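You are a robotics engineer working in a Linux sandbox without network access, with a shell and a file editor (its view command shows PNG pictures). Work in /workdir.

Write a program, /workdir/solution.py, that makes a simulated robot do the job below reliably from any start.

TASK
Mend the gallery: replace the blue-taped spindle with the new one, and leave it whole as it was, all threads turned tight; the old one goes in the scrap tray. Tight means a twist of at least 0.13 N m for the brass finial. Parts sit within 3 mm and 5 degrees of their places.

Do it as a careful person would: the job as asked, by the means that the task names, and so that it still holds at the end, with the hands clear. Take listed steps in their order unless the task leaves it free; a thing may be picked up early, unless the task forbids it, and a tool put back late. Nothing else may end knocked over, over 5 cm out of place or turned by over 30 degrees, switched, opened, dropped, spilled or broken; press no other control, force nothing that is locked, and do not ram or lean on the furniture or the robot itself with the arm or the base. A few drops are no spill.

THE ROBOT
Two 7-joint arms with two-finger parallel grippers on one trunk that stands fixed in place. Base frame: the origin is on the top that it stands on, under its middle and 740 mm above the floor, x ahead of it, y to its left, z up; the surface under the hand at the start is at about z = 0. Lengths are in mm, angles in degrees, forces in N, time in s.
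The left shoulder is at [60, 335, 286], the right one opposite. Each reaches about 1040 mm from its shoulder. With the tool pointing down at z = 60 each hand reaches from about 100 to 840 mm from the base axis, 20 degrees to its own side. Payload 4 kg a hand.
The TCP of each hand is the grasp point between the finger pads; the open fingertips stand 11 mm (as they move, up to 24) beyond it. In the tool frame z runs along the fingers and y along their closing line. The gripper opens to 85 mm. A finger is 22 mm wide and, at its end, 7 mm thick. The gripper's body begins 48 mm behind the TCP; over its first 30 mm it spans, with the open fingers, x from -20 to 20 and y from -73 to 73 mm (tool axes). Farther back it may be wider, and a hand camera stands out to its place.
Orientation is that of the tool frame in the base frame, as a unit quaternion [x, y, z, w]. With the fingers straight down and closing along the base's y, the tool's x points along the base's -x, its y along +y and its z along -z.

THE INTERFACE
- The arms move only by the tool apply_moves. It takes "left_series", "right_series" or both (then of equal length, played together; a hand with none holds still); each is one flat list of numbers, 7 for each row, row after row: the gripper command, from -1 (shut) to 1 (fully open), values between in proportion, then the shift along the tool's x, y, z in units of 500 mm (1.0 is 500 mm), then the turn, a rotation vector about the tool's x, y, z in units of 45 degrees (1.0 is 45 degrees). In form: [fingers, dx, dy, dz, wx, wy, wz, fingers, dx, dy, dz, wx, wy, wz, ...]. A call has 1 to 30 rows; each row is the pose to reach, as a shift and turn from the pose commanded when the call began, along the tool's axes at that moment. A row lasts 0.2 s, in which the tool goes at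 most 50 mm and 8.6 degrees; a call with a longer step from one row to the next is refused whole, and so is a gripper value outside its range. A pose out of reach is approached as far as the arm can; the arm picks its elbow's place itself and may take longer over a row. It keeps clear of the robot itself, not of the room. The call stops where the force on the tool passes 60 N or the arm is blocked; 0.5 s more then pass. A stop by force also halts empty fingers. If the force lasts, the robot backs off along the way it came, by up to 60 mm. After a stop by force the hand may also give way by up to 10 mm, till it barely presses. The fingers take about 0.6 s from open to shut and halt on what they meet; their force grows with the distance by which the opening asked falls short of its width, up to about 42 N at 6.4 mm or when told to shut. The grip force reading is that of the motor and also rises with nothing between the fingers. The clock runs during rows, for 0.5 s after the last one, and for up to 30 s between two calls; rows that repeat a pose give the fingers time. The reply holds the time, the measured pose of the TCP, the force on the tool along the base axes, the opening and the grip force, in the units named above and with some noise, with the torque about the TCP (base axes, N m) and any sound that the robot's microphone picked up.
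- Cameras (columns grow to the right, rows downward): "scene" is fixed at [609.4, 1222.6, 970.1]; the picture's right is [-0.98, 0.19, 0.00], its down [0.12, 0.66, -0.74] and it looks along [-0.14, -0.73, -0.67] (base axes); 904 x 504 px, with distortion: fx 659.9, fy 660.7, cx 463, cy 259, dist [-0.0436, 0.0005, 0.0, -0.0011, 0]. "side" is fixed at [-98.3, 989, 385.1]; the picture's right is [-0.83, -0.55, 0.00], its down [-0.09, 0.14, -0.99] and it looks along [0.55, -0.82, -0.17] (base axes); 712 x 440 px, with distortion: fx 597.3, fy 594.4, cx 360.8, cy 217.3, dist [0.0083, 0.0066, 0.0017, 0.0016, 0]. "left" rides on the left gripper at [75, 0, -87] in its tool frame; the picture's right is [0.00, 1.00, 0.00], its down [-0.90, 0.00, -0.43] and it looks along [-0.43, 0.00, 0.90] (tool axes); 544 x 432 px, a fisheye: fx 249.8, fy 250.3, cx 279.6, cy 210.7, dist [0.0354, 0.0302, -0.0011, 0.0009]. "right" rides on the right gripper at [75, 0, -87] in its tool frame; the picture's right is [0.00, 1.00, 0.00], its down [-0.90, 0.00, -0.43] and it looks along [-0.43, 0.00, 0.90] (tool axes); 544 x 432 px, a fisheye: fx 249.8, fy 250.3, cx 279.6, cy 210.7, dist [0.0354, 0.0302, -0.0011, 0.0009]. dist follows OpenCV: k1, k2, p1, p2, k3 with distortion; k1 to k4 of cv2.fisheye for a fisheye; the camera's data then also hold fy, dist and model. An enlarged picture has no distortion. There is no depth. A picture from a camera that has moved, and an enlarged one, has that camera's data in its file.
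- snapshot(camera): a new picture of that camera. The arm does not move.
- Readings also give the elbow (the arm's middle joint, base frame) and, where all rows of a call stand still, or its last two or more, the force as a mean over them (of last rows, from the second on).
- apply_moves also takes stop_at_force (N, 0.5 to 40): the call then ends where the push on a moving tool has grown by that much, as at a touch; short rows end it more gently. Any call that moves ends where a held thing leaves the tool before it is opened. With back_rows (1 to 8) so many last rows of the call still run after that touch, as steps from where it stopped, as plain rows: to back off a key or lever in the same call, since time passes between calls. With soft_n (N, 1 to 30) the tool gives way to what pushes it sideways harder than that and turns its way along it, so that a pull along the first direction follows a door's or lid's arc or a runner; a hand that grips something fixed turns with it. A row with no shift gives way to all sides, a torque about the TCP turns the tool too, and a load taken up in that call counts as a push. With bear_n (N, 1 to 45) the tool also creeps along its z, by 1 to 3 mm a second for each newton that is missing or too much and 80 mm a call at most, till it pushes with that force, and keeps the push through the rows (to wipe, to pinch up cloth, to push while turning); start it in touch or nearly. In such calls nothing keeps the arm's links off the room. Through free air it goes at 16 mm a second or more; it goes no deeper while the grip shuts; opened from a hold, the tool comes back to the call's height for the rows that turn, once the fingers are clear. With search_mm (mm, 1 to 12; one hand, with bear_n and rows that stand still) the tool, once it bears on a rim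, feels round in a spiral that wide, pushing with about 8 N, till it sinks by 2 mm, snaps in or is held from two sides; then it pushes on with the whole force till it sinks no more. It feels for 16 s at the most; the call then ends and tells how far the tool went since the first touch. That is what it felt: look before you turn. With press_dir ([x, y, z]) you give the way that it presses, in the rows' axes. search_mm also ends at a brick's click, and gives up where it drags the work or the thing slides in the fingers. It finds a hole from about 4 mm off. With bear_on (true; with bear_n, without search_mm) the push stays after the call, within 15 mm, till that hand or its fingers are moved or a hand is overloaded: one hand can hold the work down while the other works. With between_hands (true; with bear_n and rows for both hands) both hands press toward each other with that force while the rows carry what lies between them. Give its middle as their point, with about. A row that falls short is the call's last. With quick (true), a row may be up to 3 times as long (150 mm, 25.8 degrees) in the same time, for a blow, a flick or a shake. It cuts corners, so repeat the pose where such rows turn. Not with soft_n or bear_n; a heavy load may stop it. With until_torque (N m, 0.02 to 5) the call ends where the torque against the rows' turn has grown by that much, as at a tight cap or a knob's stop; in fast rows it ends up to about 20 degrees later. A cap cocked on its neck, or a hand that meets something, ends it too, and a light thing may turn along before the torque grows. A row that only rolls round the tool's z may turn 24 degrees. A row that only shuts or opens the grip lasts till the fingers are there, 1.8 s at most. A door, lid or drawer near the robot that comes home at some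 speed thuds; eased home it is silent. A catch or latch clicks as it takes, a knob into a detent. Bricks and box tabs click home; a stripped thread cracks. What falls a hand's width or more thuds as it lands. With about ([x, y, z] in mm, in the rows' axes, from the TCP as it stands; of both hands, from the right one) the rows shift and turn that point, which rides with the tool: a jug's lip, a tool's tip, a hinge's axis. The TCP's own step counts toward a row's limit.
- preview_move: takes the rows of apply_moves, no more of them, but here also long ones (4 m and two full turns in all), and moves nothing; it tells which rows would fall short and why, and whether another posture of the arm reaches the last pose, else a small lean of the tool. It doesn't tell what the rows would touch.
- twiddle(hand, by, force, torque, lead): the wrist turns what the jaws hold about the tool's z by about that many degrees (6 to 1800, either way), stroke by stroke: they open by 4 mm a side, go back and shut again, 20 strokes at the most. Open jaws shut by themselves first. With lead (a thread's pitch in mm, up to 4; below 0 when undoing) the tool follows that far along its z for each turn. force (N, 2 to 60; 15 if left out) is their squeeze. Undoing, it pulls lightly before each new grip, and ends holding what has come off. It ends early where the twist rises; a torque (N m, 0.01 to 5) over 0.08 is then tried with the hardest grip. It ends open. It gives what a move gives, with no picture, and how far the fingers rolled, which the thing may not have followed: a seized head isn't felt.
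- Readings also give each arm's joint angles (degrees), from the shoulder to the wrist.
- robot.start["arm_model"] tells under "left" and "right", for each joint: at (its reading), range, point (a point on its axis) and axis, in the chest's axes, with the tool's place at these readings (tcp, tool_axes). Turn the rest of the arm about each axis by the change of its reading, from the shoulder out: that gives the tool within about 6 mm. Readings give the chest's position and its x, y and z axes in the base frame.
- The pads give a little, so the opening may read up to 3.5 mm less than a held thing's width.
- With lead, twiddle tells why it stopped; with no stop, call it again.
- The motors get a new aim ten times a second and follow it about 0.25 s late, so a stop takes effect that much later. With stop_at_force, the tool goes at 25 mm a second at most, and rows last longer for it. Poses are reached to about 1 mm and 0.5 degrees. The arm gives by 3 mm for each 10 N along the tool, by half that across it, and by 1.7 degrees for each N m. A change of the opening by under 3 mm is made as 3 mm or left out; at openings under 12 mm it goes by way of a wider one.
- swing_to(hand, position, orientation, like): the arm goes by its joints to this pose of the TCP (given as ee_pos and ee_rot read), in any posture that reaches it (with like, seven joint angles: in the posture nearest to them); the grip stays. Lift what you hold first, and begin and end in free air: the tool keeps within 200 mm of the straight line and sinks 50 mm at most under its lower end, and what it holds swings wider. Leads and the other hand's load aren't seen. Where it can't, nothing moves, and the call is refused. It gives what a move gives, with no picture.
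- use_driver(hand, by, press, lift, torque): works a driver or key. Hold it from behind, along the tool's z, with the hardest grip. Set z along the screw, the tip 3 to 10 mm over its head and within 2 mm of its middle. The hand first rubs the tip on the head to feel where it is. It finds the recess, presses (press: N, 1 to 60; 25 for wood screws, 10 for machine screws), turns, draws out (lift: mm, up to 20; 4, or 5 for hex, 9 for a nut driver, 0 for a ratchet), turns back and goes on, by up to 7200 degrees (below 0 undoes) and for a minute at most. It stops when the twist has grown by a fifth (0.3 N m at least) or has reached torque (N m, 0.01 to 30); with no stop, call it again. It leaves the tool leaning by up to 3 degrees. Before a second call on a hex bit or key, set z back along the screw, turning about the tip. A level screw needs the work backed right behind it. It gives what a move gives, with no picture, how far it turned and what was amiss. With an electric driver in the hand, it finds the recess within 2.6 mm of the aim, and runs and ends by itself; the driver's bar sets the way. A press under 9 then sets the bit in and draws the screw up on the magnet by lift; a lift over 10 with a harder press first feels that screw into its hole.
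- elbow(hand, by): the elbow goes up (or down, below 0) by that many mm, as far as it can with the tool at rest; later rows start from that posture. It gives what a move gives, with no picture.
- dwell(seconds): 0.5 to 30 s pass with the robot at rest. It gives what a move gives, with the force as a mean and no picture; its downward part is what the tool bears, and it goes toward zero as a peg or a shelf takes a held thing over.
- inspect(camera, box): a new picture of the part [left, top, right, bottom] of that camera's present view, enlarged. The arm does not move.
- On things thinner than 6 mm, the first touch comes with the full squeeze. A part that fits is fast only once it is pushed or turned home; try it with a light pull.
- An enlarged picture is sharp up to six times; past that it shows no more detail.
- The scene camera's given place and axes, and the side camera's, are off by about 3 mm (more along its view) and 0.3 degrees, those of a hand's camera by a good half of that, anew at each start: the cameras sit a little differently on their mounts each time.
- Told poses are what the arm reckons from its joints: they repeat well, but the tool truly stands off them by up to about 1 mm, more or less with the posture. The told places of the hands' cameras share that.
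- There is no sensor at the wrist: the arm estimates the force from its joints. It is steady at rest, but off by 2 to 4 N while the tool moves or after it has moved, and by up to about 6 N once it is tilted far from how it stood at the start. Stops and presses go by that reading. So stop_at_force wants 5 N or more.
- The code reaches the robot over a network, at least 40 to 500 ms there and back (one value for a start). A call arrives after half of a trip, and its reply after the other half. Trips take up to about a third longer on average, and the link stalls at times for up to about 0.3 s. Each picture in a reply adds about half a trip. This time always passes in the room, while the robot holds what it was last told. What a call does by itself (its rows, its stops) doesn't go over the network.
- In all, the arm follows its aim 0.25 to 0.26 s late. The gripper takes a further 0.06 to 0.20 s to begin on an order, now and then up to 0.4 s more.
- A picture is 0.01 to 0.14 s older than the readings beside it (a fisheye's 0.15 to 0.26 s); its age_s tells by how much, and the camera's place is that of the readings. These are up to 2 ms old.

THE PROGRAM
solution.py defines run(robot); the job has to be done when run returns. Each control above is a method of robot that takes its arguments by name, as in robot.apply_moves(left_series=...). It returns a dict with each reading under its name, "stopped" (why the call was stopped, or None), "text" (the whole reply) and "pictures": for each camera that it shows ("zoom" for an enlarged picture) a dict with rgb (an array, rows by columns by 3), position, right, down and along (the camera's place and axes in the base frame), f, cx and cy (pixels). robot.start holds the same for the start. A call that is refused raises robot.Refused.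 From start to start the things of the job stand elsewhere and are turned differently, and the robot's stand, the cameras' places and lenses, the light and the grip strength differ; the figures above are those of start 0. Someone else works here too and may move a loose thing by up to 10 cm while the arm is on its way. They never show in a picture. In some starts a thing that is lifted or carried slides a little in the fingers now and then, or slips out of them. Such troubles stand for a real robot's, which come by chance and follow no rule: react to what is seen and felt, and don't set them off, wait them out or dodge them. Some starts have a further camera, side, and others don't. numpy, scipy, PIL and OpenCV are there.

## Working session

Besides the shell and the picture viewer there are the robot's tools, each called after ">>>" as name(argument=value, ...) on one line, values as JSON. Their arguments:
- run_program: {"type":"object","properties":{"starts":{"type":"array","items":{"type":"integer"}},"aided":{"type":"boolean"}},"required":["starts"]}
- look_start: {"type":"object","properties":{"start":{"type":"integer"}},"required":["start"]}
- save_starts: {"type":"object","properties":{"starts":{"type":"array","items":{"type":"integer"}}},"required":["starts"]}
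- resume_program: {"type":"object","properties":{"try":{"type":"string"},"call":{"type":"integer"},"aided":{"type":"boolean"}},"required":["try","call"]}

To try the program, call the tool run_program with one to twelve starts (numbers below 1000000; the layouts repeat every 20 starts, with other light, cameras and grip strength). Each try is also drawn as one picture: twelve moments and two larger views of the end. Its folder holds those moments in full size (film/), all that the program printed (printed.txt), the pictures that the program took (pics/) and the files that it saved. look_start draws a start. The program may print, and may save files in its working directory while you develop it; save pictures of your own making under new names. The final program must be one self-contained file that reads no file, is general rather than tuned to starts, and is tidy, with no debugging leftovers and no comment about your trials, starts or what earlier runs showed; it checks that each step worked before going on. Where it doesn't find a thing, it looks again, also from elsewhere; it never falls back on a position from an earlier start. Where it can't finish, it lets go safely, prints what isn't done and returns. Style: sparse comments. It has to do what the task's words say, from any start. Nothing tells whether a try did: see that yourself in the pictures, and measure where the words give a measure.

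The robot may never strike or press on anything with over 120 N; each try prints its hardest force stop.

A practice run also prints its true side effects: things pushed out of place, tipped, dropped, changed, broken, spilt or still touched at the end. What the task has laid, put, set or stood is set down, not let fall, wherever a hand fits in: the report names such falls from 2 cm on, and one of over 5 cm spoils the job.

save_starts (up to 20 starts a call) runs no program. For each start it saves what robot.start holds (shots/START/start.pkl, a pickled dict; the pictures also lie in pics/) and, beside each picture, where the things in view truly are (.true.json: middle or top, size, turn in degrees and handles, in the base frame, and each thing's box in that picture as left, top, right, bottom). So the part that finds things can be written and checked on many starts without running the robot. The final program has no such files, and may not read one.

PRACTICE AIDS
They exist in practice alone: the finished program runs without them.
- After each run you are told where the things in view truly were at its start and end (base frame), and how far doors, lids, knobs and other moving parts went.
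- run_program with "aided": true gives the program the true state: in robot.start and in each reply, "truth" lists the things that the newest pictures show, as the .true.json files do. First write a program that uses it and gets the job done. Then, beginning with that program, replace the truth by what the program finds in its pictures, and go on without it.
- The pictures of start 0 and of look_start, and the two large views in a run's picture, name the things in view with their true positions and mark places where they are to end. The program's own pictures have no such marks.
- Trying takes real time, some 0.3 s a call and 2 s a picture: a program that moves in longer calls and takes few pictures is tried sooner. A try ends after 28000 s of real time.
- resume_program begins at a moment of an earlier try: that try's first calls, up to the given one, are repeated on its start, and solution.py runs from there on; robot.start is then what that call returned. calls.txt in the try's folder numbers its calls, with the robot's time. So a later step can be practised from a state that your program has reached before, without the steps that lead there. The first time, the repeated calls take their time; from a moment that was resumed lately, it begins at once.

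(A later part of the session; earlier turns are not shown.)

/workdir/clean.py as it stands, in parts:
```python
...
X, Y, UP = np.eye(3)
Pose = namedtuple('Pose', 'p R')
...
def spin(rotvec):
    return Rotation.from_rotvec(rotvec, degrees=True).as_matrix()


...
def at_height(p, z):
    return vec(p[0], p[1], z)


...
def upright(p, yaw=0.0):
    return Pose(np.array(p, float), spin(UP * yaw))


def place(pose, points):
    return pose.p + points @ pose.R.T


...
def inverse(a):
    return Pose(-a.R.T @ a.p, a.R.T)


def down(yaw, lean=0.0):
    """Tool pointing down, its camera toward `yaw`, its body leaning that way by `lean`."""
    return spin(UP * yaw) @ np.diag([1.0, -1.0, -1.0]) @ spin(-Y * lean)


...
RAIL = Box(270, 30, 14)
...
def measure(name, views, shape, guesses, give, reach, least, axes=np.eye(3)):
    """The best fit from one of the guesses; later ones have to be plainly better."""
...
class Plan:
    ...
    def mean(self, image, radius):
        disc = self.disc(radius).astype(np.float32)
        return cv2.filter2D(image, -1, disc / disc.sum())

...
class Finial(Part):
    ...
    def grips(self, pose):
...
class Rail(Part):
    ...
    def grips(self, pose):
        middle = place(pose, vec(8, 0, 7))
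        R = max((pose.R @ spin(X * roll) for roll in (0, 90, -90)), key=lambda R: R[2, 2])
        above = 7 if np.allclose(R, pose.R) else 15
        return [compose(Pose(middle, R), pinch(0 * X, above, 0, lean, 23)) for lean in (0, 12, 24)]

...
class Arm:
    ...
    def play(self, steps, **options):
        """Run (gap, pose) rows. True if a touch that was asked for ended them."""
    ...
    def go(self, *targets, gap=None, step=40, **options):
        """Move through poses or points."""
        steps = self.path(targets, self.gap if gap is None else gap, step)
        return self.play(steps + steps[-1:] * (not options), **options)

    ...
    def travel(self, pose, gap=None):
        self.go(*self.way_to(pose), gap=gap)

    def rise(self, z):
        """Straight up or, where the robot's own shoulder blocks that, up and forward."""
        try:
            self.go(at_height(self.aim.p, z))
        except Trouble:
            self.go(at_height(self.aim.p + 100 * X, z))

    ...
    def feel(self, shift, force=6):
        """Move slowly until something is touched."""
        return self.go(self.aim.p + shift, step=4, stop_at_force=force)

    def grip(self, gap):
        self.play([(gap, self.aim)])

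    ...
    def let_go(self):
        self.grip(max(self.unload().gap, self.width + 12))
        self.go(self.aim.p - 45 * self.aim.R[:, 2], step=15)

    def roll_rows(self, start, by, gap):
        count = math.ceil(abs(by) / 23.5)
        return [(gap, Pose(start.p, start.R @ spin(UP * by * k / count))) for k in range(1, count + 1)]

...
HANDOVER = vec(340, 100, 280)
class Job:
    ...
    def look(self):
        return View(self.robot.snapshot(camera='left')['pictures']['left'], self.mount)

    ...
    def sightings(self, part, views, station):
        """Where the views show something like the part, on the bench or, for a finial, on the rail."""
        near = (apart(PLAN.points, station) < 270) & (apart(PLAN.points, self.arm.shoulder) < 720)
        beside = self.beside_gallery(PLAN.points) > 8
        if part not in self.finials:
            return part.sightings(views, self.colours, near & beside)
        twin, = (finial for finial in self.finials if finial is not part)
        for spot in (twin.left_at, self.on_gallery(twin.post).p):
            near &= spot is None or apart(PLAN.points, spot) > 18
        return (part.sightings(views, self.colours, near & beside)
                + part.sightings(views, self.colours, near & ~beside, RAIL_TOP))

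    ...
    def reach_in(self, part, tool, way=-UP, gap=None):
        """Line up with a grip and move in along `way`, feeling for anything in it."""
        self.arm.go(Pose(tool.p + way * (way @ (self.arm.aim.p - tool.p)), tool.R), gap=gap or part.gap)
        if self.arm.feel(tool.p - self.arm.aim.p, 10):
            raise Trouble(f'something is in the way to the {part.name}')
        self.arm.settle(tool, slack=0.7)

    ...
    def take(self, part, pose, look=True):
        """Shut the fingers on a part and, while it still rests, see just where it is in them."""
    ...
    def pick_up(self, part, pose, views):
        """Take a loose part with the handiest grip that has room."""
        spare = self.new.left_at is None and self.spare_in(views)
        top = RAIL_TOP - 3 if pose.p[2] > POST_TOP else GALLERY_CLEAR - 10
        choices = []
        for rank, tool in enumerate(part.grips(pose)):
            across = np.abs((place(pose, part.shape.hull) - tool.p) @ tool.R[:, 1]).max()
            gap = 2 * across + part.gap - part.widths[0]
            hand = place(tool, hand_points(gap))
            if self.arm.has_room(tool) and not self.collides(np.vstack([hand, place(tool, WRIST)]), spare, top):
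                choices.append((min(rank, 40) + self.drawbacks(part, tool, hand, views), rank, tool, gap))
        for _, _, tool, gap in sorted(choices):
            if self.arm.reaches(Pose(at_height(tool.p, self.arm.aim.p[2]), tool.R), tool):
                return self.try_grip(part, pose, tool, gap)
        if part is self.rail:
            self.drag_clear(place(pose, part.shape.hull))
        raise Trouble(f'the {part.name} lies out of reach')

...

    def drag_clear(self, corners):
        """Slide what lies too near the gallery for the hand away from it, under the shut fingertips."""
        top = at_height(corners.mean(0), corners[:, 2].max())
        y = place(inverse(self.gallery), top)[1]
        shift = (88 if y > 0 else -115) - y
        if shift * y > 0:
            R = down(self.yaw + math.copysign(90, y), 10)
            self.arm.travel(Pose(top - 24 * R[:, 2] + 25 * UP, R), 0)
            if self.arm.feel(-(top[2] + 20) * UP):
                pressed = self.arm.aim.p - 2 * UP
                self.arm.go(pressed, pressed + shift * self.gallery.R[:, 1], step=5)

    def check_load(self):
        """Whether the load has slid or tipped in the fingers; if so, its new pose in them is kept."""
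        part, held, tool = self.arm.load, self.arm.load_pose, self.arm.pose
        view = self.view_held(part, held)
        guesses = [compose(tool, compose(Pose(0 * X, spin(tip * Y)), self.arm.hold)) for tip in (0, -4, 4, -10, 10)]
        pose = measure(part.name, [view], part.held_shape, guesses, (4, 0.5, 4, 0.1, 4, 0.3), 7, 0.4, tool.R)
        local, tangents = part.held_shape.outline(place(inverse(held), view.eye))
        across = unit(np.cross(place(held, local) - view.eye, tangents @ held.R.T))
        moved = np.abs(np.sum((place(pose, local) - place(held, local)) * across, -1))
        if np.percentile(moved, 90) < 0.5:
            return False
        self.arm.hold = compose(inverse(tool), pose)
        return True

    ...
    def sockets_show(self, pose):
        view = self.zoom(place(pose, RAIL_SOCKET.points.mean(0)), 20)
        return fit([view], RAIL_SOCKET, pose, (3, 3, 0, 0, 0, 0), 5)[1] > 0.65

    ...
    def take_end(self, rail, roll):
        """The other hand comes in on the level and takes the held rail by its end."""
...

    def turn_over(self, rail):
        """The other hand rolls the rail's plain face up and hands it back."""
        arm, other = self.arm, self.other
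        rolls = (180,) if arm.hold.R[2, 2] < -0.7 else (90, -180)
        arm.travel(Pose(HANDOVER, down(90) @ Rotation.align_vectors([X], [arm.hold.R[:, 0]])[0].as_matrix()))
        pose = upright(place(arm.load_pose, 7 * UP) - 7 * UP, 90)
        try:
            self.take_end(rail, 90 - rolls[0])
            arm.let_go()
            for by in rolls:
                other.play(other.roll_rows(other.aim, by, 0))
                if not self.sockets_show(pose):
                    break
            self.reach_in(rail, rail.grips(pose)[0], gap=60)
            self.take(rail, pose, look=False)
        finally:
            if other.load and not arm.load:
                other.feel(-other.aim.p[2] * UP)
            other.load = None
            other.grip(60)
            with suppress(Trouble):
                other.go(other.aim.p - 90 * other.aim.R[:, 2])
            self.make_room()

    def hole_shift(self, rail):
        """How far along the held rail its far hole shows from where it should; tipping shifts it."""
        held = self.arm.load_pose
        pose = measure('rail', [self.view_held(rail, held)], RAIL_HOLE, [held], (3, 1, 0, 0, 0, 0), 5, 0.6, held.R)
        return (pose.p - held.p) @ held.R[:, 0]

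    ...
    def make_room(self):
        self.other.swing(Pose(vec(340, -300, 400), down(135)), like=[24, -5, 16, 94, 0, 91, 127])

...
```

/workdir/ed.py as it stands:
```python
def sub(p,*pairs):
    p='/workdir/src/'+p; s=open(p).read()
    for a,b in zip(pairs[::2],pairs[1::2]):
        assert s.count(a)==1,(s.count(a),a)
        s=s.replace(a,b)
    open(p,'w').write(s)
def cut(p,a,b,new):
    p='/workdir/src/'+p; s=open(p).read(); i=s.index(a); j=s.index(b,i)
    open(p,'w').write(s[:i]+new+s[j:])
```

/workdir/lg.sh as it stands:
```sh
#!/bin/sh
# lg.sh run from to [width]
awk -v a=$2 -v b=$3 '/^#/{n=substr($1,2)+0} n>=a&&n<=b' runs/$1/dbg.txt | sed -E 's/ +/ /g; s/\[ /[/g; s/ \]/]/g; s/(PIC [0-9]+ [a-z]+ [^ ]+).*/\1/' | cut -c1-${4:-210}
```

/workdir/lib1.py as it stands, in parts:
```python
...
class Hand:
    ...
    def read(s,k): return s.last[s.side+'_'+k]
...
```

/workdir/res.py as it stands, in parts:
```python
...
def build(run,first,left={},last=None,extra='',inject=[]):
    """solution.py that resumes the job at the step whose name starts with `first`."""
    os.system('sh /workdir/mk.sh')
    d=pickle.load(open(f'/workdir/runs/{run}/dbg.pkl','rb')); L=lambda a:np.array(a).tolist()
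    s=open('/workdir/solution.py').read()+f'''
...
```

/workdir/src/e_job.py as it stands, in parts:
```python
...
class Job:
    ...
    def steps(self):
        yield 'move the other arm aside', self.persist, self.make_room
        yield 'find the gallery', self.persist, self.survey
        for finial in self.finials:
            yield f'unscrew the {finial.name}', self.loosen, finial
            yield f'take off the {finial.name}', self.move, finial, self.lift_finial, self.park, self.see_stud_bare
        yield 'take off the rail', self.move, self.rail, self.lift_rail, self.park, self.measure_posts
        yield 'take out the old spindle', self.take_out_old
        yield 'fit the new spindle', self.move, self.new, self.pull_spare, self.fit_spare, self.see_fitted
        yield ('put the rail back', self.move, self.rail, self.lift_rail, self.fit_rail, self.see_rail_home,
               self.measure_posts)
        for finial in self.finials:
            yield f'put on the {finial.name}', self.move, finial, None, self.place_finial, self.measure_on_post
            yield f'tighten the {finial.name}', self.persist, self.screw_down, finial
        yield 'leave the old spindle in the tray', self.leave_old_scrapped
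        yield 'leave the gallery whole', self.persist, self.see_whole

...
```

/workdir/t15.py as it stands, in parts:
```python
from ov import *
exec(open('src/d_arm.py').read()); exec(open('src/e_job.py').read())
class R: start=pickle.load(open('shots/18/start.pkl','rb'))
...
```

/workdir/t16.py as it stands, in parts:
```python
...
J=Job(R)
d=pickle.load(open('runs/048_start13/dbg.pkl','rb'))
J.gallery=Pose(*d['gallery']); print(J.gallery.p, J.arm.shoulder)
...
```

```bash
cd /workdir; mkdir -p v5d; cp src/* v5d/; cat > e1.py <<'E'
from ed import *
sub('e_job.py','''        if part is self.rail:
            self.drag_clear(place(pose, part.shape.hull))
''','''        if part not in self.finials:
            self.slide_clear(place(pose, part.shape.hull), rolls=part is not self.rail)
''')
cut('e_job.py','    def drag_clear(','    def check_load(','''    def slide_clear(self, corners, rolls):
        """Move what lies too near the gallery away with the shut fingertips: from behind if it rolls, else from above."""
        top = at_height(corners.mean(0), corners[:, 2].max())
        y = place(inverse(self.gallery), top)[1]
        shift = (88 if y > 0 else -115) - y
        if shift * y > 0:
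            R = down(self.yaw + math.copysign(90, y), 10)
            tips = top - rolls * math.copysign(21, y) * self.gallery.R[:, 1]
            self.arm.travel(Pose(tips - 24 * R[:, 2] + 25 * UP, R), 0)
            if self.arm.feel(-(top[2] + 20) * UP) or rolls:
                start = self.arm.aim.p + (1 if rolls else -2) * UP
                self.arm.go(start, start + shift * self.gallery.R[:, 1], step=3 if rolls else 5)

''')
cut('e_job.py','    def turn_over(','    def hole_shift(','''    def swung(self, pose):
        """The rail may swing in the other hand's fingers while that rolls."""
        pivot = self.other.pose.p
        guesses = [upright(pivot + spin(UP * by) @ (pose.p - pivot), 90 + by) for by in sorted(range(-30, 31, 5), key=abs)]
        return measure('rail', [self.look()], RAIL, guesses, (4, 4, 0, 0, 0, 3), 8, 0.4)

    def turn_over(self, rail):
        """The other hand rolls the rail's plain face up and hands it back."""
        arm, other = self.arm, self.other
        rolls = (180,) if arm.hold.R[2, 2] < -0.7 else (90, -180)
        arm.travel(Pose(HANDOVER, down(90) @ Rotation.align_vectors([X], [arm.hold.R[:, 0]])[0].as_matrix()))
        level = upright(place(arm.load_pose, 7 * UP) - 7 * UP, 90)
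        try:
            self.take_end(rail, 90 - rolls[0])
            arm.let_go()
            for by in rolls:
                other.play(other.roll_rows(other.aim, by, 0))
                pose = self.swung(level)
                if not self.sockets_show(pose):
                    break
            self.reach_in(rail, rail.grips(pose)[0], gap=60)
            self.take(rail, pose, look=False)
        finally:
            self.release_end()

    def release_end(self):
        """The other hand lets go and leaves; if the rail was not taken from it, it first sets that down."""
        arm, other = self.arm, self.other
        with suppress(Trouble):
            if other.load and not arm.load:
                arm.grip(60)
                arm.rise(HANDOVER[2] + 50)
                other.feel(-other.aim.p[2] * UP)
        other.load = None
        with suppress(Trouble):
            other.grip(60)
            other.go(other.aim.p - 90 * other.aim.R[:, 2])
        self.make_room()

''')
E
python3 e1.py; sh mk.sh; awk 'length>120{print FILENAME": "FNR": "length}' clean.py; grep -n "pick_up\|search_bench" runs/048_start0/dbg.txt | grep "^#" | sed -n 1,14p | cut -c1-120; grep -n "DROP" runs/048_start0/dbg.txt; cat ed.py
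python3 -c "
from res import build
build('048_start0','put the rail',left={'rail':(355,185)},last='put the rail')"
```

```text
1604 clean.py
clean.py: 1101: 122
clean.py: 1358: 123
216:DROP rail ['lift_rail'] [   2. -119.  164.] #133
243:DROP old spindle ['scrap_old', 'scrap', 'hover'] [315.   1. 136.] #154
def sub(p,*pairs):
    p='/workdir/src/'+p; s=open(p).read()
    for a,b in zip(pairs[::2],pairs[1::2]):
        assert s.count(a)==1,(s.count(a),a)
        s=s.replace(a,b)
    open(p,'w').write(s)
def cut(p,a,b,new):
    p='/workdir/src/'+p; s=open(p).read(); i=s.index(a); j=s.index(b,i)
    open(p,'w').write(s[:i]+new+s[j:])
1604 clean.py
```

```bash
cd /workdir; ./lg.sh 048_start0 178 194 140 | grep -v FIT
```

```text
#178 513.2 fit_spare/seat/let/let_go [329.6 387.5 167.3] e [0.2 -0.6 0.1] yaw 90.2 [-0.1 0.2] F [0.2, -1.6, 0.6] Mz -0.13 w 28.1 0.0 j [-7 8
#179 515.0 see_fitted [329.3 388.6 173.4] e [-0. -0.1 0.4] yaw 90.2 [-0.2 0.1] F [0.5, -0.9, -0.4] Mz -0.13 w 85.3 0.0 j [-7 7 6 128 -1 46 -
#180 PIC 48 inspect see_fitted
#181 519.4 measure_posts [359.7 388.4 224.8] e [0.4 -0.4 -0.2] yaw 0.2 [0. 0.] F [-1.2, -0.8, 0.2] Mz -0.08 w 85.3 0.1 j [-10 6 2 117 0 57 1
#182 PIC 49 inspect measure_posts
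#183 PIC 50 inspect measure_posts
#184 523.5 search_bench [351.5 268.7 260.1] e [0.1 -0.2 0.1] yaw 67.2 [0.1 -0.1] F [0.3, 0.1, 0.2] Mz 0.03 w 85.3 0.0 j [5 2 -7 114 0 64 -79
#185 PIC 51 snapshot search_bench
#186 529.1 search_bench [351.6 268.5 259.6] e [0.2 -0.4 -0.4] yaw -92.8 [0. 0.] F [0.0, -1.4, -0.2] Mz 0.03 w 85.3 0.0 j [0 2 -12 114 1 64 8
#187 PIC 52 snapshot search_bench
#188 533.8 search_bench [356.9 184.9 294.6] e [0.9 -1.1 -0.4] yaw -106.7 [-0.1 0.2] F [0.1, -0.1, 1.2] Mz -0.15 w 85.3 0.0 j [9 5 -19 104 2 
#189 PIC 53 inspect search_bench
#190 539.5 search_bench [356.6 185.8 294.8] e [0.6 -0.2 -0.2] yaw 53.4 [0.2 -0.3] F [0.3, -1.3, 0.6] Mz -0.07 w 85.3 0.1 j [18 4 -9 104 0 71
#191 PIC 54 inspect search_bench
#192 PIC 55 snapshot search_bench
#193 PREVIEW every row is in reach
#194 546.9 pick_up/try_grip/reach_in [363.2 186. 295.3] e [1.2 -0. 0.3] yaw 13.2 [0. 0.] F [-1.1, 0.1, 0.8] Mz 0.04 w 46.4 0.0 j [15 6 -11 1
```

>>> resume_program(try="048_start0", call=180)

```text
start 0: the program ran to its end; ended at 740 s after 96 calls; force stops 0; side effects: gallery split was dropped, not set down; picture: runs/049_start0/film.png
truly, at the start (base frame, mm): spindle middle [416.0, 390.0, 76.0], turned -180.0 degrees; spindle middle [372.0, 390.0, 76.0], turned -180.0 degrees; spindle middle [522.0, 302.0, 67.0], turned 144.0 degrees; spindle middle [284.0, 390.0, 76.0], turned -180.0 degrees; top rail middle [350.0, 390.0, 128.0], turned 180.0 degrees; brass finial middle [462.0, 390.0, 155.0], turned -180.0 degrees; brass finial middle [238.0, 390.0, 155.0], turned -180.0 degrees; blue-taped spindle middle [328.0, 390.0, 76.0], turned -180.0 degrees; scrap tray top [668.0, 390.0, 4.0], turned -179.0 degrees; broad diamond middle [375.0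, 78.0, 10.0], turned -86.0 degrees; broad diamond middle [470.0, 30.0, 10.0], turned -99.0 degrees; broad diamond middle [280.0, 30.0, 10.0], turned -82.0 degrees; broad diamond middle [470.0, 125.0, 10.0], turned -83.0 degrees; parquetry leaflet middle [639.0, 10.0, 133.0], turned -90.0 degrees; broad diamond middle [280.0, 125.0, 10.0], turned -96.0 degrees; ten-sided frame middle [335.0, -150.0, 12.0], turned -90.0 degrees
truly, at the end (base frame, mm): spindle middle [417.0, 389.0, 76.0], turned 180.0 degrees; spindle middle [373.0, 389.0, 76.0], turned 180.0 degrees; spindle middle [328.0, 389.0, 76.0], turned 144.0 degrees; spindle middle [285.0, 389.0, 76.0], turned 180.0 degrees; top rail middle [350.0, 389.0, 128.0], turned 180.0 degrees; brass finial middle [385.0, 291.0, 20.0], turned 165.0 degrees; brass finial middle [315.0, 290.0, 20.0], turned 153.0 degrees; blue-taped spindle middle [665.0, 374.0, 12.0], turned 1.0 degrees; scrap tray top [668.0, 390.0, 4.0], turned -179.0 degrees; gallery base middle [351.0, 389.0, 77.0], turned 180.0 degrees; spindle block middle [522.0, 302.0, 11.0], turned 144.0 degrees; slim diamond middle [375.0, -378.0, 10.0], turned -86.0 degrees; broad diamond middle [470.0, 125.0, 10.0], turned -83.0 degrees; slim diamond middle [470.0, -330.0, 10.0], turned -99.0 degrees; ten-sided frame middle [335.0, -150.0, 12.0], turned -90.0 degrees; broad diamond middle [375.0, 78.0, 10.0], turned -86.0 degrees
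FAILED bring | the rail is the wrong way up #23
```

```bash
cd /workdir; grep -n "swung\|turn_over" runs/049_start0/dbg.txt | cut -c1-190; python3 - <<'E'
from ed import *
sub('e_job.py','"""Move what lies too near the gallery away with the shut fingertips: from behind if it rolls, else from above."""','"""The shut fingertips take a part away from the gallery: from behind if it rolls, else from above."""',
'''        guesses = [upright(pivot + spin(UP * by) @ (pose.p - pivot), 90 + by) for by in sorted(range(-30, 31, 5), key=abs)]
''','''        guesses = [upright(pivot + spin(UP * by) @ (pose.p - pivot), 90 + by) for by in range(-30, 31, 5)]
''')
from res import build
build('048_start13','take out',left={'old':(312,289)},last='take out')
E
```

```text
39:#25 577.4 park/turn_over [340.3 100.3 280.4] e [0.3 0.3 0.4] yaw 89.8 [0.2 0.1] F [0.7, 0.0, -1.1] Mz -0.19 w 30.0 41.6 j [  45    9    7  102   -1   69 -128] 
41:#27 583.9 park/turn_over/take_end [ 341.2 -102.2  263.2] e [ 0.4 -0.1 -0.5] yaw 0.2 [-0.  57.3] F [3.5, 2.5, -3.2] Mz 0.46 w 59.9 0.0 j [-28  48 -15 136 -73  79  89] 
42:#28 589.3 park/turn_over/take_end/feel [341.1 -12.5 262.8] e [ 0.3 -0.4 -0.9] yaw 0.2 [-0.  57.3] F [3.6, 2.2, -2.6] Mz 0.55 w 59.9 0.0 j [-15  49 -22 137 -91  74  95] 
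43:#29 591.1 park/turn_over/take_end/grip [341.1 -12.6 262.8] e [ 0.3 -0.5 -0.9] yaw 0.2 [-0.  57.3] F [3.7, 2.0, -2.4] Mz 0.59 w 14.0 42.2 j [-15  50 -22 137 -91  74  95] 
44:#30 592.4 park/turn_over/let_go/grip [340.3 100.1 280.1] e [0.3 0.1 0.1] yaw 89.8 [0.1 0.1] F [0.0, -0.7, -1.0] Mz -0.12 w 46.4 0.0 j [  45    9    7  102   -1   69 -128] 
45:#31 594.0 park/turn_over/let_go [340.2 100.4 325.6] e [0.2 0.5 0.6] yaw 89.8 [0.2 0.1] F [-0.9, -1.3, -0.8] Mz -0.08 w 46.4 0.1 j [  45    7    7   95   -1   78 -128] 
46:#32 598.3 park/turn_over [341.1 -12.6 263.6] e [ 0.3 -0.5 -0.1] yaw 179.8 [ 0.1 57.3] F [2.5, 2.9, -1.7] Mz 0.49 w 14.0 41.6 j [-16  50 -23 138 -91  72 -85] 
47:#33 PIC 10 snapshot park/turn_over/swung
48:  FIT 15 park/turn_over/swung RAIL [340.97  81.9  256.61] d [  0.15 -10.97   0.  ] rot [ 0.    0.   -0.08] share 0.16
49:  FIT 16 park/turn_over/swung RAIL [353.92  81.13 256.61] d [  3.91 -11.37   0.  ] rot [ 0.    0.   -0.26] share 0.19
50:  FIT 17 park/turn_over/swung RAIL [323.99  90.71 256.61] d [-7.63 -1.73  0.  ] rot [0.   0.   0.19] share 0.28
51:  FIT 18 park/turn_over/swung RAIL [362.93  83.65 256.61] d [ 3.79 -7.67  0.  ] rot [ 0.   0.  -0.2] share 0.17
52:  FIT 19 park/turn_over/swung RAIL [327.33  91.08 256.61] d [ 4.83 -0.14  0.  ] rot [ 0.    0.   -2.11] share 0.77
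53:  FIT 20 park/turn_over/swung RAIL [375.82  79.71 256.61] d [ 7.69 -9.64  0.  ] rot [ 0.    0.   -0.15] share 0.21
54:  FIT 21 park/turn_over/swung RAIL [317.34  88.92 256.61] d [ 3.81 -0.29  0.  ] rot [0.   0.   0.47] share 0.14
55:  FIT 22 park/turn_over/swung RAIL [385.55  77.79 256.61] d [ 8.64 -8.82  0.  ] rot [ 0.    0.   -0.13] share 0.28
56:  FIT 23 park/turn_over/swung RAIL [298.09  85.74 256.61] d [-6.67 -0.68  0.  ] rot [0.   0.   0.71] share 0.14
57:  FIT 24 park/turn_over/swung RAIL [394.32  74.06 256.61] d [ 8.9  -9.05  0.  ] rot [0.  0.  0.5] share 0.26
58:  FIT 25 park/turn_over/swung RAIL [288.52  75.31 256.61] d [-7.75 -7.56  0.  ] rot [ 0.    0.   -1.05] share 0.13
59:  FIT 26 park/turn_over/swung RAIL [401.65  71.09 256.61] d [ 8.06 -7.79  0.  ] rot [0.   0.   0.61] share 0.31
60:  FIT 27 park/turn_over/swung RAIL [282.71  72.37 256.61] d [-5.41 -6.23  0.  ] rot [ 0.    0.   -0.11] share 0.17
61:#34 PIC 11 inspect park/turn_over/sockets_show
62:  FIT 28 park/turn_over/sockets_show RAIL_SOCKET [327.33  91.08 256.61] d [-0. -0.  0.] rot [0. 0. 0.] share 0.00
63:#35 602.0 park/turn_over/reach_in [326.   99.1 325.2] e [-0.2  0.1  0.2] yaw 97.9 [0.2 0.1] F [1.6, -0.1, 1.7] Mz -0.08 w 60.5 0.0 j [  47    6    7   97    0   77 -138] 
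64:#36 605.2 park/turn_over/reach_in/feel [326.6  99.3 279.9] e [0.4 0.3 0.3] yaw 97.9 [0.1 0.1] F [0.9, 0.0, 1.8] Mz 0.1 w 60.5 0.0 j [  46    8    6  103   -1   69 -138] 
65:#37 606.5 park/turn_over/reach_in/settle [326.6  99.3 280. ] e [0.4 0.3 0.4] yaw 97.9 [0.1 0.1] F [0.9, 0.0, 1.9] Mz 0.1 w 60.5 0.1 j [  46    8    7  103   -1   69 -138] 
66:#38 608.6 park/turn_over/take/grip [326.5  99.3 280. ] e [0.3 0.3 0.4] yaw 97.9 [0.1 0.1] F [0.7, -0.5, 2.0] Mz 0.08 w 30.0 41.6 j [  46    8    6  103   -1   69 -138] 
67:#39 610.0 park/turn_over/release_end/grip [341.3 -12.7 262.9] e [ 0.5 -0.6 -0.8] yaw 179.8 [ 0.2 57.3] F [2.3, 2.8, -2.1] Mz 0.47 w 59.9 0.1 j [-16  50 -23 138 -91  72 -85] 
68:#40 611.7 park/turn_over/release_end [ 341.1 -102.4  262.8] e [ 0.  -0.3 -0.6] yaw -180.2 [ 0.2 57.3] F [3.0, 2.5, -3.3] Mz 0.53 w 59.9 0.1 j [-29  48 -17 136 -73  77 -92] 
69:#41 613.4 park/turn_over/release_end/make_room/swing/rise [ 340.7 -102.4  350. ] e [-0.4 -0.3  0. ] yaw -180.2 [ 0.2 57.3] F [3.6, 3.8, -2.5] Mz 0.49 w 59.9 0.1 j [ -31   31  -19  134  -7
1604 clean.py
```

>>> resume_program(try="048_start13", call=178)

```text
start 13: the program ran to its end; ended at 669 s after 54 calls; force stops 0; side effects: none; picture: runs/050_start13/film.png
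truly, at the start (base frame, mm): spindle middle [366.0, 340.0, 76.0], turned -180.0 degrees; spindle middle [322.0, 340.0, 76.0], turned -180.0 degrees; spindle middle [513.0, 348.0, 67.0], turned -167.0 degrees; spindle middle [234.0, 340.0, 76.0], turned -180.0 degrees; top rail middle [300.0, 340.0, 128.0], turned 180.0 degrees; brass finial middle [412.0, 340.0, 155.0], turned -180.0 degrees; brass finial middle [188.0, 340.0, 155.0], turned -180.0 degrees; blue-taped spindle middle [278.0, 340.0, 76.0], turned -180.0 degrees; scrap tray top [630.0, 338.0, 4.0], turned -176.0 degrees; broad diamond middle [420.0, 75.0, 10.0], turned -83.0 degrees; broad diamond middle [325.0, 28.0, 10.0], turned -86.0 degrees; broad diamond middle [420.0, -20.0, 10.0], turned -99.0 degrees; parquetry leaflet middle [589.0, -40.0, 133.0], turned -90.0 degrees; broad diamond middle [230.0, 75.0, 10.0], turned -96.0 degrees; broad diamond middle [230.0, -20.0, 10.0], turned -82.0 degrees; gallery base middle [300.0, 340.0, 77.0], turned -180.0 degrees
truly, at the end (base frame, mm): spindle middle [365.0, 341.0, 76.0], turned 180.0 degrees; spindle middle [321.0, 341.0, 76.0], turned -179.0 degrees; spindle middle [513.0, 348.0, 67.0], turned -167.0 degrees; spindle middle [233.0, 339.0, 76.0], turned -179.0 degrees; top rail middle [300.0, 180.0, 7.0], turned -179.0 degrees; brass finial middle [337.0, 236.0, 20.0], turned 173.0 degrees; brass finial middle [264.0, 127.0, 20.0], turned 133.0 degrees; blue-taped spindle middle [627.0, 338.0, 12.0], turned -176.0 degrees; scrap tray top [630.0, 338.0, 4.0], turned -176.0 degrees; gallery base middle [299.0, 340.0, 77.0], turned -180.0 degrees; spindle block middle [513.0, 348.0, 11.0], turned -167.0 degrees; slim diamond middle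 [420.0, -380.0, 10.0], turned -99.0 degrees; ten-sided frame middle [285.0, -200.0, 12.0], turned -90.0 degrees; scrap tray middle [630.0, 338.0, 18.0], turned -176.0 degrees; slim diamond middle [325.0, -428.0, 10.0], turned -86.0 degrees; broad diamond middle [420.0, 75.0, 10.0], turned -83.0 degrees
FAILED bring | the old spindle lies out of reach #14
```

```bash
cd /workdir; python3 - <<'E'
from ed import *
sub('e_job.py','for by in range(-30, 31, 5)]','for by in range(-30, 31, 3)]')
E
sh mk.sh; cp clean.py solution.py; mkdir -p v6; cp src/* v6/; awk 'length>120{print FILENAME": "FNR": "length}' solution.py; python3 -m pyflakes solution.py 2>&1 | head; python3 - <<'E'
import ast,re
s=open('/workdir/solution.py').read(); t=ast.parse(s)
names=[n.name for n in ast.walk(t) if isinstance(n,(ast.FunctionDef,ast.ClassDef))]
for n in t.body:
    if isinstance(n,ast.Assign):
        for x in ast.walk(n.targets[0]):
            if isinstance(x,ast.Name): names.append(x.id)
    if isinstance(n,(ast.Import,ast.ImportFrom)): names+= [a.asname or a.name for a in n.names]
print('unused:',[n for n in set(names) if len(re.findall(r'\b'+n+r'\b',s))<2])
print('io:',re.findall(r'open\(|pickle|truth|print\(|sleep|imwrite|\.save',s))
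print([l for l in s.split('\n') if '#' in l])
E
sed -n 1,135p solution.py
```

```text
1604 clean.py
python3.13: No module named pyflakes
unused: []
io: ['print(', 'print(', 'print(', 'print(']
['# ---------------------------------------------------------------- shapes', '# ---------------------------------------------------------------- vision', '# ---------------------------------------------------------------- loose parts', '# ---------------------------------------------------------------- arm', '# ---------------------------------------------------------------- the job', '    # ---- looking', '    # ---- handling', '    # ---- finials', '    # ---- rail', '    # ---- spindles', '    # ---- the whole']
"""Replace the blue-taped spindle of the gallery, with the left arm and its camera."""
import math
from collections import namedtuple
from contextlib import suppress
from itertools import combinations, product

import cv2
import numpy as np
from scipy.optimize import least_squares
from scipy.spatial.transform import Rotation

X, Y, UP = np.eye(3)
Pose = namedtuple('Pose', 'p R')


class Trouble(Exception):
    """A step did not work."""


def vec(*values):
    return np.array(values, float)


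def grid(xs, ys, zs=(0,)):
    return np.array(list(product(xs, ys, zs)), float)


def unit(v):
    return v / (np.linalg.norm(v, axis=-1, keepdims=True) + 1e-12)


def spin(rotvec):
    return Rotation.from_rotvec(rotvec, degrees=True).as_matrix()


def rotvec(R):
    return Rotation.from_matrix(R).as_rotvec(degrees=True)


def azimuth(v):
    return math.degrees(math.atan2(v[1], v[0]))


def at_height(p, z):
    return vec(p[0], p[1], z)


def apart(a, b):
    """Distance on the level."""
    return np.linalg.norm((a - b)[..., :2], axis=-1)


def nearest_turn(angle, to, period=360):
    return to + (angle - to + period / 2) % period - period / 2


def upright(p, yaw=0.0):
    return Pose(np.array(p, float), spin(UP * yaw))


def place(pose, points):
    return pose.p + points @ pose.R.T


def compose(a, b):
    return Pose(a.p + a.R @ b.p, a.R @ b.R)


def inverse(a):
    return Pose(-a.R.T @ a.p, a.R.T)


def down(yaw, lean=0.0):
    """Tool pointing down, its camera toward `yaw`, its body leaning that way by `lean`."""
    return spin(UP * yaw) @ np.diag([1.0, -1.0, -1.0]) @ spin(-Y * lean)


def heading(R):
    q = Rotation.from_matrix(R @ down(0).T).as_quat()
    return math.degrees(2 * math.atan2(q[2], q[3]))


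# ---------------------------------------------------------------- shapes

class Lathe:
    """A turned part, given by (z, radius) corners from foot to top."""

    def __init__(self, *corners):
        self.corners = np.array(corners, float)
        self.length = self.corners[-1, 0]
        line = np.vstack([[self.corners[0, 0], 0], self.corners, [self.length, 0]])
        rows, before = [], None
        for a, b in zip(line, line[1:]):
            slope = math.atan2(a[1] - b[1], b[0] - a[0])
            if before is not None:
                rows += [(*a, s) for s in np.linspace(before, slope, 6)]
            rows += [(*c, slope) for c in np.linspace(a, b, 2 + int(np.linalg.norm(b - a)))]
            before = slope
        z, r, slope = np.array(rows).T[:, :, None]
        around = np.linspace(0, 2 * np.pi, 73)[None]
        cos, sin, one = np.cos(around), np.sin(around), np.ones_like(around)
        self.skin = np.stack([r * cos, r * sin, z * one], -1)
        self.normals = np.stack([np.cos(slope) * cos, np.cos(slope) * sin, np.sin(slope) * one], -1)
        self.hull = self.skin[::3, ::6].reshape(-1, 3)

    def contains(self, points):
        radius = np.interp(points[..., 2], *self.corners.T, left=0, right=0)
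        return np.hypot(points[..., 0], points[..., 1]) < radius

    def outline(self, eye):
        """Points of the silhouette seen from `eye`, and its tangents there."""
        facing = np.sum((eye - self.skin) * self.normals, -1)
        both = np.concatenate([self.skin, self.normals], -1)
        found = []
        for f, g in ((facing, both), (facing.T, both.swapaxes(0, 1))):
            flips = f[:-1] * f[1:] < 0
            share = (f[:-1][flips] / (f[:-1][flips] - f[1:][flips]))[:, None]
            found.append(g[:-1][flips] * (1 - share) + g[1:][flips] * share)
        points, normals = np.hsplit(np.vstack(found), 2)
        keep = np.unique(np.round(points / 0.8), axis=0, return_index=True)[1]
        points, normals, rays = points[keep], unit(normals[keep]), unit(points[keep] - eye)
        along = np.arange(-self.length, self.length, 0.7)[:, None, None]
        free = ~self.contains(points + 0.4 * normals + along * rays).any(0)
        return points[free], np.cross(normals, rays)[free]


class Edges:
    """Fixed edges: points with their tangents."""

    def __init__(self, points, tangents):
        self.points, self.tangents = points, tangents

    def outline(self, eye):
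        return self.points, self.tangents
```

```bash
cd /workdir; grep -n "slide_clear" runs/050_start13/dbg.txt | cut -c1-230; sed -n '/^# -* .*vision\|^class View/,/^class Part/p' solution.py | head -330
```

```text
17:#10 547.3 take_out_old/scrap_old/pick_up/slide_clear [277.9 290.4  64.9] e [-1.2  0.4  0.6] yaw -89.5 [-0.2 10.2] F [0.8, -0.5, 1.4] Mz 0.08 w 0.0 24.9 j [ 26  22   4 143  24  20  44] 
18:#11 550.4 take_out_old/scrap_old/pick_up/slide_clear/feel [278.  291.2  31.7] e [-1.1  1.2 -0. ] yaw -89.4 [-0.1 10.1] F [-0.3, -1.5, 0.7] Mz -0.17 w 0.0 25.7 j [ 26  30   4 145  40  12  27] stopped in row 9 (left hand): the fo
19:#12 555.1 take_out_old/scrap_old/pick_up/slide_clear [279.2 241.8  31.8] e [-0.4  0.7 -0.9] yaw -89.4 [-0.2 10.2] F [0.1, -0.1, 0.6] Mz 0.06 w 0.0 25.5 j [ 31  31  -2 140  34  17  23] 
# ---------------------------------------------------------------- vision

class View:
    """A picture of the hand's camera; `mount` corrects the camera's told place and axes."""

    def __init__(self, picture, mount):
        self.lens = picture
        self.rgb = cv2.GaussianBlur(picture['rgb'].astype(np.float32), (0, 0), 0.8)
        axes = np.column_stack([picture[k] for k in ('right', 'down', 'along')])
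        self.told = Pose(np.array(picture['position'], float), Rotation.from_matrix(axes).as_matrix())
        self.remount(mount)

    def remount(self, mount):
        self.eye, self.axes = compose(self.told, Pose(mount[:3], spin(mount[3:])))
        return self

    def project(self, points):
        lens = self.lens
        x, y, z = np.moveaxis((points - self.eye) @ self.axes, -1, 0)
        if lens.get('model') == 'fisheye':
            r = np.hypot(x, y) + 1e-9
            angle = np.arctan2(r, z)
            scale = angle * np.polyval([*lens['dist'][::-1], 1], angle ** 2) / r
        else:
            scale = 1 / np.maximum(z, 1e-3)
        return np.stack([lens['cx'] + lens['f'] * x * scale,
                         lens['cy'] + lens.get('fy', lens['f']) * y * scale], -1)

    def inside(self, pixels, margin=3):
        size = np.array(self.rgb.shape[1::-1])
        return ((pixels > margin) & (pixels < size - 1 - margin)).all(-1)

    def sample(self, pixels, image=None):
        image = self.rgb if image is None else image
        flat = pixels.reshape(-1, 2).astype(np.float32)
        rows = np.resize(flat, (len(flat) // 1024 + 1, 1024, 2))
        values = cv2.remap(image, rows, None, cv2.INTER_LINEAR, borderMode=cv2.BORDER_REPLICATE)
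        return values.reshape(-1, *image.shape[2:])[:len(flat)].reshape(*pixels.shape[:-1], *image.shape[2:])

    def find(self, mask, points):
        pixels = self.project(points)
        return self.sample(pixels, mask) * self.inside(pixels)

    def pixel_size(self, point):
        return np.linalg.norm(point - self.eye) / self.lens['f']

    def outline(self, shape, pose):
        """The shape's edge points in its own frame, their pixels and their normals in the picture."""
        local, tangents = shape.outline(pose.R.T @ (self.eye - pose.p))
        points = place(pose, local)
        pixels = self.project(points)
        across = unit((self.project(points + 0.1 * tangents @ pose.R.T) - pixels)[:, ::-1] * [1, -1])
        seen = np.flatnonzero(self.inside(pixels))
        cell = max(2.0, 0.8 / self.pixel_size(pose.p))
        keep = seen[np.unique(np.round(pixels[seen] / cell), axis=0, return_index=True)[1]]
        return local[keep], pixels[keep], across[keep]

    def contrast(self, pixels, across):
        step = self.sample(pixels + 1.2 * across) - self.sample(pixels - 1.2 * across)
        return np.linalg.norm(step, axis=-1)

    def edges(self, pixels, across, reach):
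        """Offset and strength of the plainest edge within `reach` pixels of each point."""
        offsets = np.arange(-math.ceil(2 * reach) - 1, math.ceil(2 * reach) + 2) / 2
        lines = pixels[:, None] + offsets[:, None] * across[:, None]
        side = across[:, None, ::-1] * [1, -1]
        strength = sum(self.contrast(lines + k * side, across[:, None]) for k in (-1.5, 0, 1.5)) / 3
        a, b, c = strength[:, :-2], strength[:, 1:-1], strength[:, 2:]
        peaks = np.where((b >= a) & (b > c), b, 0)
        best = np.argmax(peaks * np.exp(-0.5 * (offsets[1:-1] / reach) ** 2), 1)
        pick = np.arange(len(best)), best
        fine = (a - c)[pick] / np.minimum((a - 2 * b + c)[pick], -1e-6) / 4
        return offsets[1:-1][best] + np.clip(fine, -0.25, 0.25), peaks[pick]


def sweep(views, shape, pose, reach, ways=(X, Y)):
    """Shift a pose by up to `reach` mm along two ways, to where its outline lies best on edges; with a score."""
    step = max(reach / 16, 0.8 * min(view.pixel_size(pose.p) for view in views))
    run = np.arange(-math.ceil(reach / step), math.ceil(reach / step) + 1) * step
    shifts = grid(run, run)[:, :2] @ ways
    score, count = np.zeros(len(shifts)), 0
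    for view in views:
        local, _, across = view.outline(shape, pose)
        if len(local):
            pixels = view.project(place(pose, local) + shifts[:, None])
            wide = across * max(1.0, 0.6 * step / view.pixel_size(pose.p))
            score += np.tanh(view.contrast(pixels, wide) / 40).sum(1)
            count += len(local)
    return Pose(pose.p + shifts[np.argmax(score)], pose.R), score.max() / max(count, 1)


def fit(views, shape, guess, give, reach, axes=np.eye(3)):
    """Fit a shape to the edges within `reach` mm of a guess.

    `give` says how far it may be off, along and about the axes (mm, degrees). Several views may
    disagree a little. Returns the pose and the share of the outline that lies on an edge.
    """
    give = vec(*give, *[0.5 * (len(views) > 1)] * 2 * len(views))
    free = give > 0
    pose, _ = sweep(views, shape, guess, reach, axes.T[np.argsort(-give[:3], kind='stable')[:2]])
    state = np.zeros(len(give))
    state[:3] = (pose.p - guess.p) @ axes
    slips = state[6:].reshape(-1, 2)

    def posed(values):
        state[free] = values
        return Pose(guess.p + axes @ state[:3], spin(axes @ state[3:6]) @ guess.R)

    def misfit(values):
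        now, parts = posed(values), [values / give[free]]
        for view, slip, local, found, across, weight in matches:
            off = (view.project(place(now, local)) - found) * view.pixel_size(now.p) + slip
            parts.append(weight * np.arcsinh(np.sum(off * across, -1) / 0.12))
        return np.concatenate(parts)

    for width in [3] * (len(views) > 1) + [1.5, 0.75, 0.5, 0.4]:
        matches, hits = [], []
        for view, slip in zip(views, slips):
            local, pixels, across = view.outline(shape, pose)
            if len(local):
                size = view.pixel_size(pose.p)
                pixels = pixels + slip / size
                sharpness = max(0.9, 0.3 / size, 0.002 * view.lens['f'])
                offset, strength = view.edges(pixels, across, max(2.0, width / size, 1.3 * sharpness))
                weight = 0.5 * np.clip((strength - 6) / 20, 0, 1)
                matches.append((view, slip, local, pixels + offset[:, None] * across, across, weight))
                hits.append((strength > 10) & (np.abs(offset) < sharpness))
        if not matches:
            return pose, 0.0
        pose = posed(least_squares(misfit, state[free].copy(), max_nfev=15).x)
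    return pose, float(np.concatenate(hits).mean()) * (np.abs(slips).max() < 2)


def measure(name, views, shape, guesses, give, reach, least, axes=np.eye(3)):
    """The best fit from one of the guesses; later ones have to be plainly better."""
    fits = [fit(views, shape, guess, give, reach, axes) for guess in guesses]
    best = max(share for _, share in fits)
    if best < least:
        raise Trouble(f'the {name} is not where it should be')
    return next(pose for pose, share in fits if share > best - 0.03)


def tints(rgb):
    """Redness (red over green) and yellowness (green over blue), as logarithms."""
    return -np.diff(np.log(rgb + 4), axis=-1)


class Colours:
    """Tells materials apart, by the light's grey and the bench's colour as seen on the spot."""

    def __init__(self, view):
        found = tints(view.rgb)[(view.rgb.min(-1) > 70) & (view.rgb.max(-1) < 250)]
        self.grey, self.bench = np.median(found, 0), None
        for _ in range(4):
            self.grey = np.median(found[np.abs(found - self.grey).max(1) < 0.08], 0)

    def mask(self, view, name):
        red, yellow = np.moveaxis(tints(view.rgb) - self.grey, -1, 0)
        found = {'brass': (yellow > 0.4) & (yellow > red + 0.15) & (red > -0.1),
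                 'spindle': (red > 0.28) & (yellow > 0.14) & (yellow < red + 0.15),
                 'tape': (red + yellow < -0.5) & (yellow < -0.2),
                 'tray': (red > 0.45) & (yellow < 0.1)}[name]
        return (found & (view.rgb.max(-1) > 45)).astype(np.float32)

    def bare(self, view):
        off = np.abs(tints(view.rgb) - tints(self.bench)).max(-1)
        return ((off < 0.11) & (view.rgb.mean(-1) > 0.68 * self.bench.mean())).astype(np.float32)

    def wood(self, view):
        red, yellow = np.moveaxis(tints(view.rgb) - tints(self.bench), -1, 0)
        return ((red > 0.18) & (yellow > 0.1) & (yellow < red + 0.15) & (view.rgb.max(-1) > 45)).astype(np.float32)

    def over_bare_bench(self, views, points):
        """Points that some view sees against the bare bench: nothing can be there."""
        return np.any([view.find(self.bare(view), points) > 0.5 for view in views], 0)


class Plan:
    """A map of the bench on which pictures are laid out at a given height."""
    STEP = 2.0

    def __init__(self):
        xs, ys = np.arange(0, 860, self.STEP), np.arange(-160, 640, self.STEP)
        self.points = grid(xs, ys).reshape(len(xs), len(ys), 3)

    def lay(self, view, image, z):
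        return view.find(image, self.points + z * UP)

    def at(self, image, points):
        cells = np.round((points - self.points[0, 0])[..., :2] / self.STEP).astype(int)
        cells = np.clip(cells, 0, np.array(image.shape[:2]) - 1)
        return image[cells[..., 0], cells[..., 1]]

    def disc(self, radius):
        size = 2 * round(radius / self.STEP) + 1
        return cv2.getStructuringElement(cv2.MORPH_ELLIPSE, (size, size))

    def mean(self, image, radius):
        disc = self.disc(radius).astype(np.float32)
        return cv2.filter2D(image, -1, disc / disc.sum())

    def peaks(self, score, least, spacing=20):
        score = cv2.GaussianBlur(score, (0, 0), 1.0)
        tops = (score >= cv2.dilate(score, self.disc(spacing))) & (score > least)
        return list(self.points[tops][np.argsort(-score[tops])])

    def balls(self, mask, least):
        return self.peaks(1.5 * self.mean(mask, 13) - 1.5 * self.mean(mask, 26), least)

    def bars(self, mask, length, width, least, where):
        """Middles and directions of bars that stand out from what is round them."""
        run = np.arange(-(length // 4) - 8, length // 4 + 9) * self.STEP
        offsets = grid(run, run).reshape(len(run), len(run), 3)
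        yaws, scores = np.arange(0, 180, 600 / length), []
        for yaw in yaws:
            beyond = (np.abs(offsets @ spin(UP * yaw))[..., :2] - (length / 2, width / 2)).max(-1)
            inner, outer = beyond < 0, (beyond > 2) & (beyond < 12)
            scores.append(cv2.filter2D(mask, -1, inner / inner.sum() - outer / outer.sum()))
        best = np.argmax(scores, 0)
        return [(p, yaws[self.at(best, p)]) for p in self.peaks(np.max(scores, 0) * where, least, length / 3)]

    def blobs(self, mask, close):
        mask = cv2.morphologyEx((mask > 0.5).astype(np.uint8), cv2.MORPH_CLOSE, self.disc(close))
        count, labels = cv2.connectedComponents(mask)
        return sorted((self.points[labels == k] for k in range(1, count)), key=len, reverse=True)


PLAN = Plan()
LEVEL = (4, 4, 0, 0, 0, 0)


def frame_between(near, far):
    return upright(at_height((near + far) / 2, 0), azimuth(far - near))


def gallery_in(view, colours):
    balls = []
    for spot in PLAN.balls(PLAN.lay(view, colours.mask(view, 'brass'), RAIL_TOP + BALL[2]), 0.3)[:6]:
        pose, share = fit([view], FINIAL, upright(at_height(spot, RAIL_TOP)), LEVEL, 8)
        balls.append((pose.p, share))
    pairs = [(s + t, a, b) for a, s in balls for b, t in balls
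             if a[0] < b[0] and abs(apart(a, b) - 2 * POST_X) < 8 and min(s, t) > 0.45]
    return frame_between(*max(pairs, key=lambda pair: pair[0])[1:]) if pairs else None


def tray_in(view, colours):
    for points in PLAN.blobs(PLAN.lay(view, colours.mask(view, 'tray'), 35), 4)[:2]:
        centre, size, angle = cv2.minAreaRect(points[:, :2].astype(np.float32))
        if 158 < max(size) < 190 and 90 < min(size) < 120:
            return upright(vec(*centre, 0), angle + 90 * (size[0] < size[1]))
    return None


def standing_spindles(views, colours, foot):
    """Places where a slim upright thing of the spindles' wood shows in all the views."""
    scores = []
    for view in views:
        wood = colours.mask(view, 'spindle')
        column = np.mean([PLAN.lay(view, wood, foot + z) for z in range(12, 100, 12)], 0)
        scores.append(1.5 * PLAN.mean(column, 4) - 1.2 * PLAN.mean(column, 20))
    return PLAN.peaks(np.mean(scores, 0).astype(np.float32), 0.3)


def clearance_in(views, colours):
    """For each place on the plan, the distance to the nearest spot not seen as bare bench."""
    bare = cv2.medianBlur(colours.over_bare_bench(views, PLAN.points).astype(np.uint8), 5)
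    return cv2.distanceTransform(bare, cv2.DIST_L2, 5) * PLAN.STEP


def laid_out(views, mask_of, z):
    return np.mean([PLAN.lay(view, mask_of(view), z) for view in views], 0)


def bars_in(views, colours, length, width, least, where):
    """Bars that show by hiding the bench or by their wood."""
    found = []
    for mask_of in (lambda view: 1 - colours.bare(view), colours.wood):
        bars = PLAN.bars(laid_out(views, mask_of, 8) ** 2, length, width, least, where)[:2]
        found += [(p, yaw) for p, yaw in bars if all(apart(p, known) > 8 for known, _ in found)]
    return found


# ---------------------------------------------------------------- loose parts

def lying(middle, along, yaw, height, rise=0.0):
    """A turned part on its side, its top toward `yaw`, with the point `along` its axis over `middle`."""
    R = spin(UP * yaw) @ spin(Y * (90 - rise))
    return Pose(at_height(middle - along * R[:, 2], middle[2] + height), R)


def pose_at_rest(views, shape, guesses, propped_guesses):
    """The best of the likeliest guesses, unless the part plainly fits better propped otherwise. As from `fit`."""
    def likeliest(poses):
        swept = sorted((sweep(views, shape, pose, 14) for pose in poses), key=lambda found: -found[1])
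        return [fit(views, shape, pose, (5, 5, 0, 0, 0, 10), 3) for pose, _ in swept[:6]]

    fits = likeliest(guesses)
    best = max(fits, key=lambda found: found[1])
    if best[1] > 0.88:
        return best
    propped = max((fit(views, shape, pose, (5, 5, 5, 8, 8, 5), 4) for pose, _ in fits + likeliest(propped_guesses)),
                  key=lambda found: found[1])
    return propped if propped[1] > best[1] + 0.12 else best


def pinch(point, above, yaw, lean, tips=25.0):
    """The grip on a point that is so far `above` its support, with the fingertips just clear of that."""
    R = down(yaw, lean)
    height = -tips * R[2, 2] + 11 * abs(R[2, 0])
    return Pose(point + R[:, 2] * (height - above) / R[2, 2], R)


def around_ball(ball, yaw, lean, depth=7.0):
    R = down(yaw, lean)
    return Pose(ball - depth * R[:, 2], R)


class Part:
```

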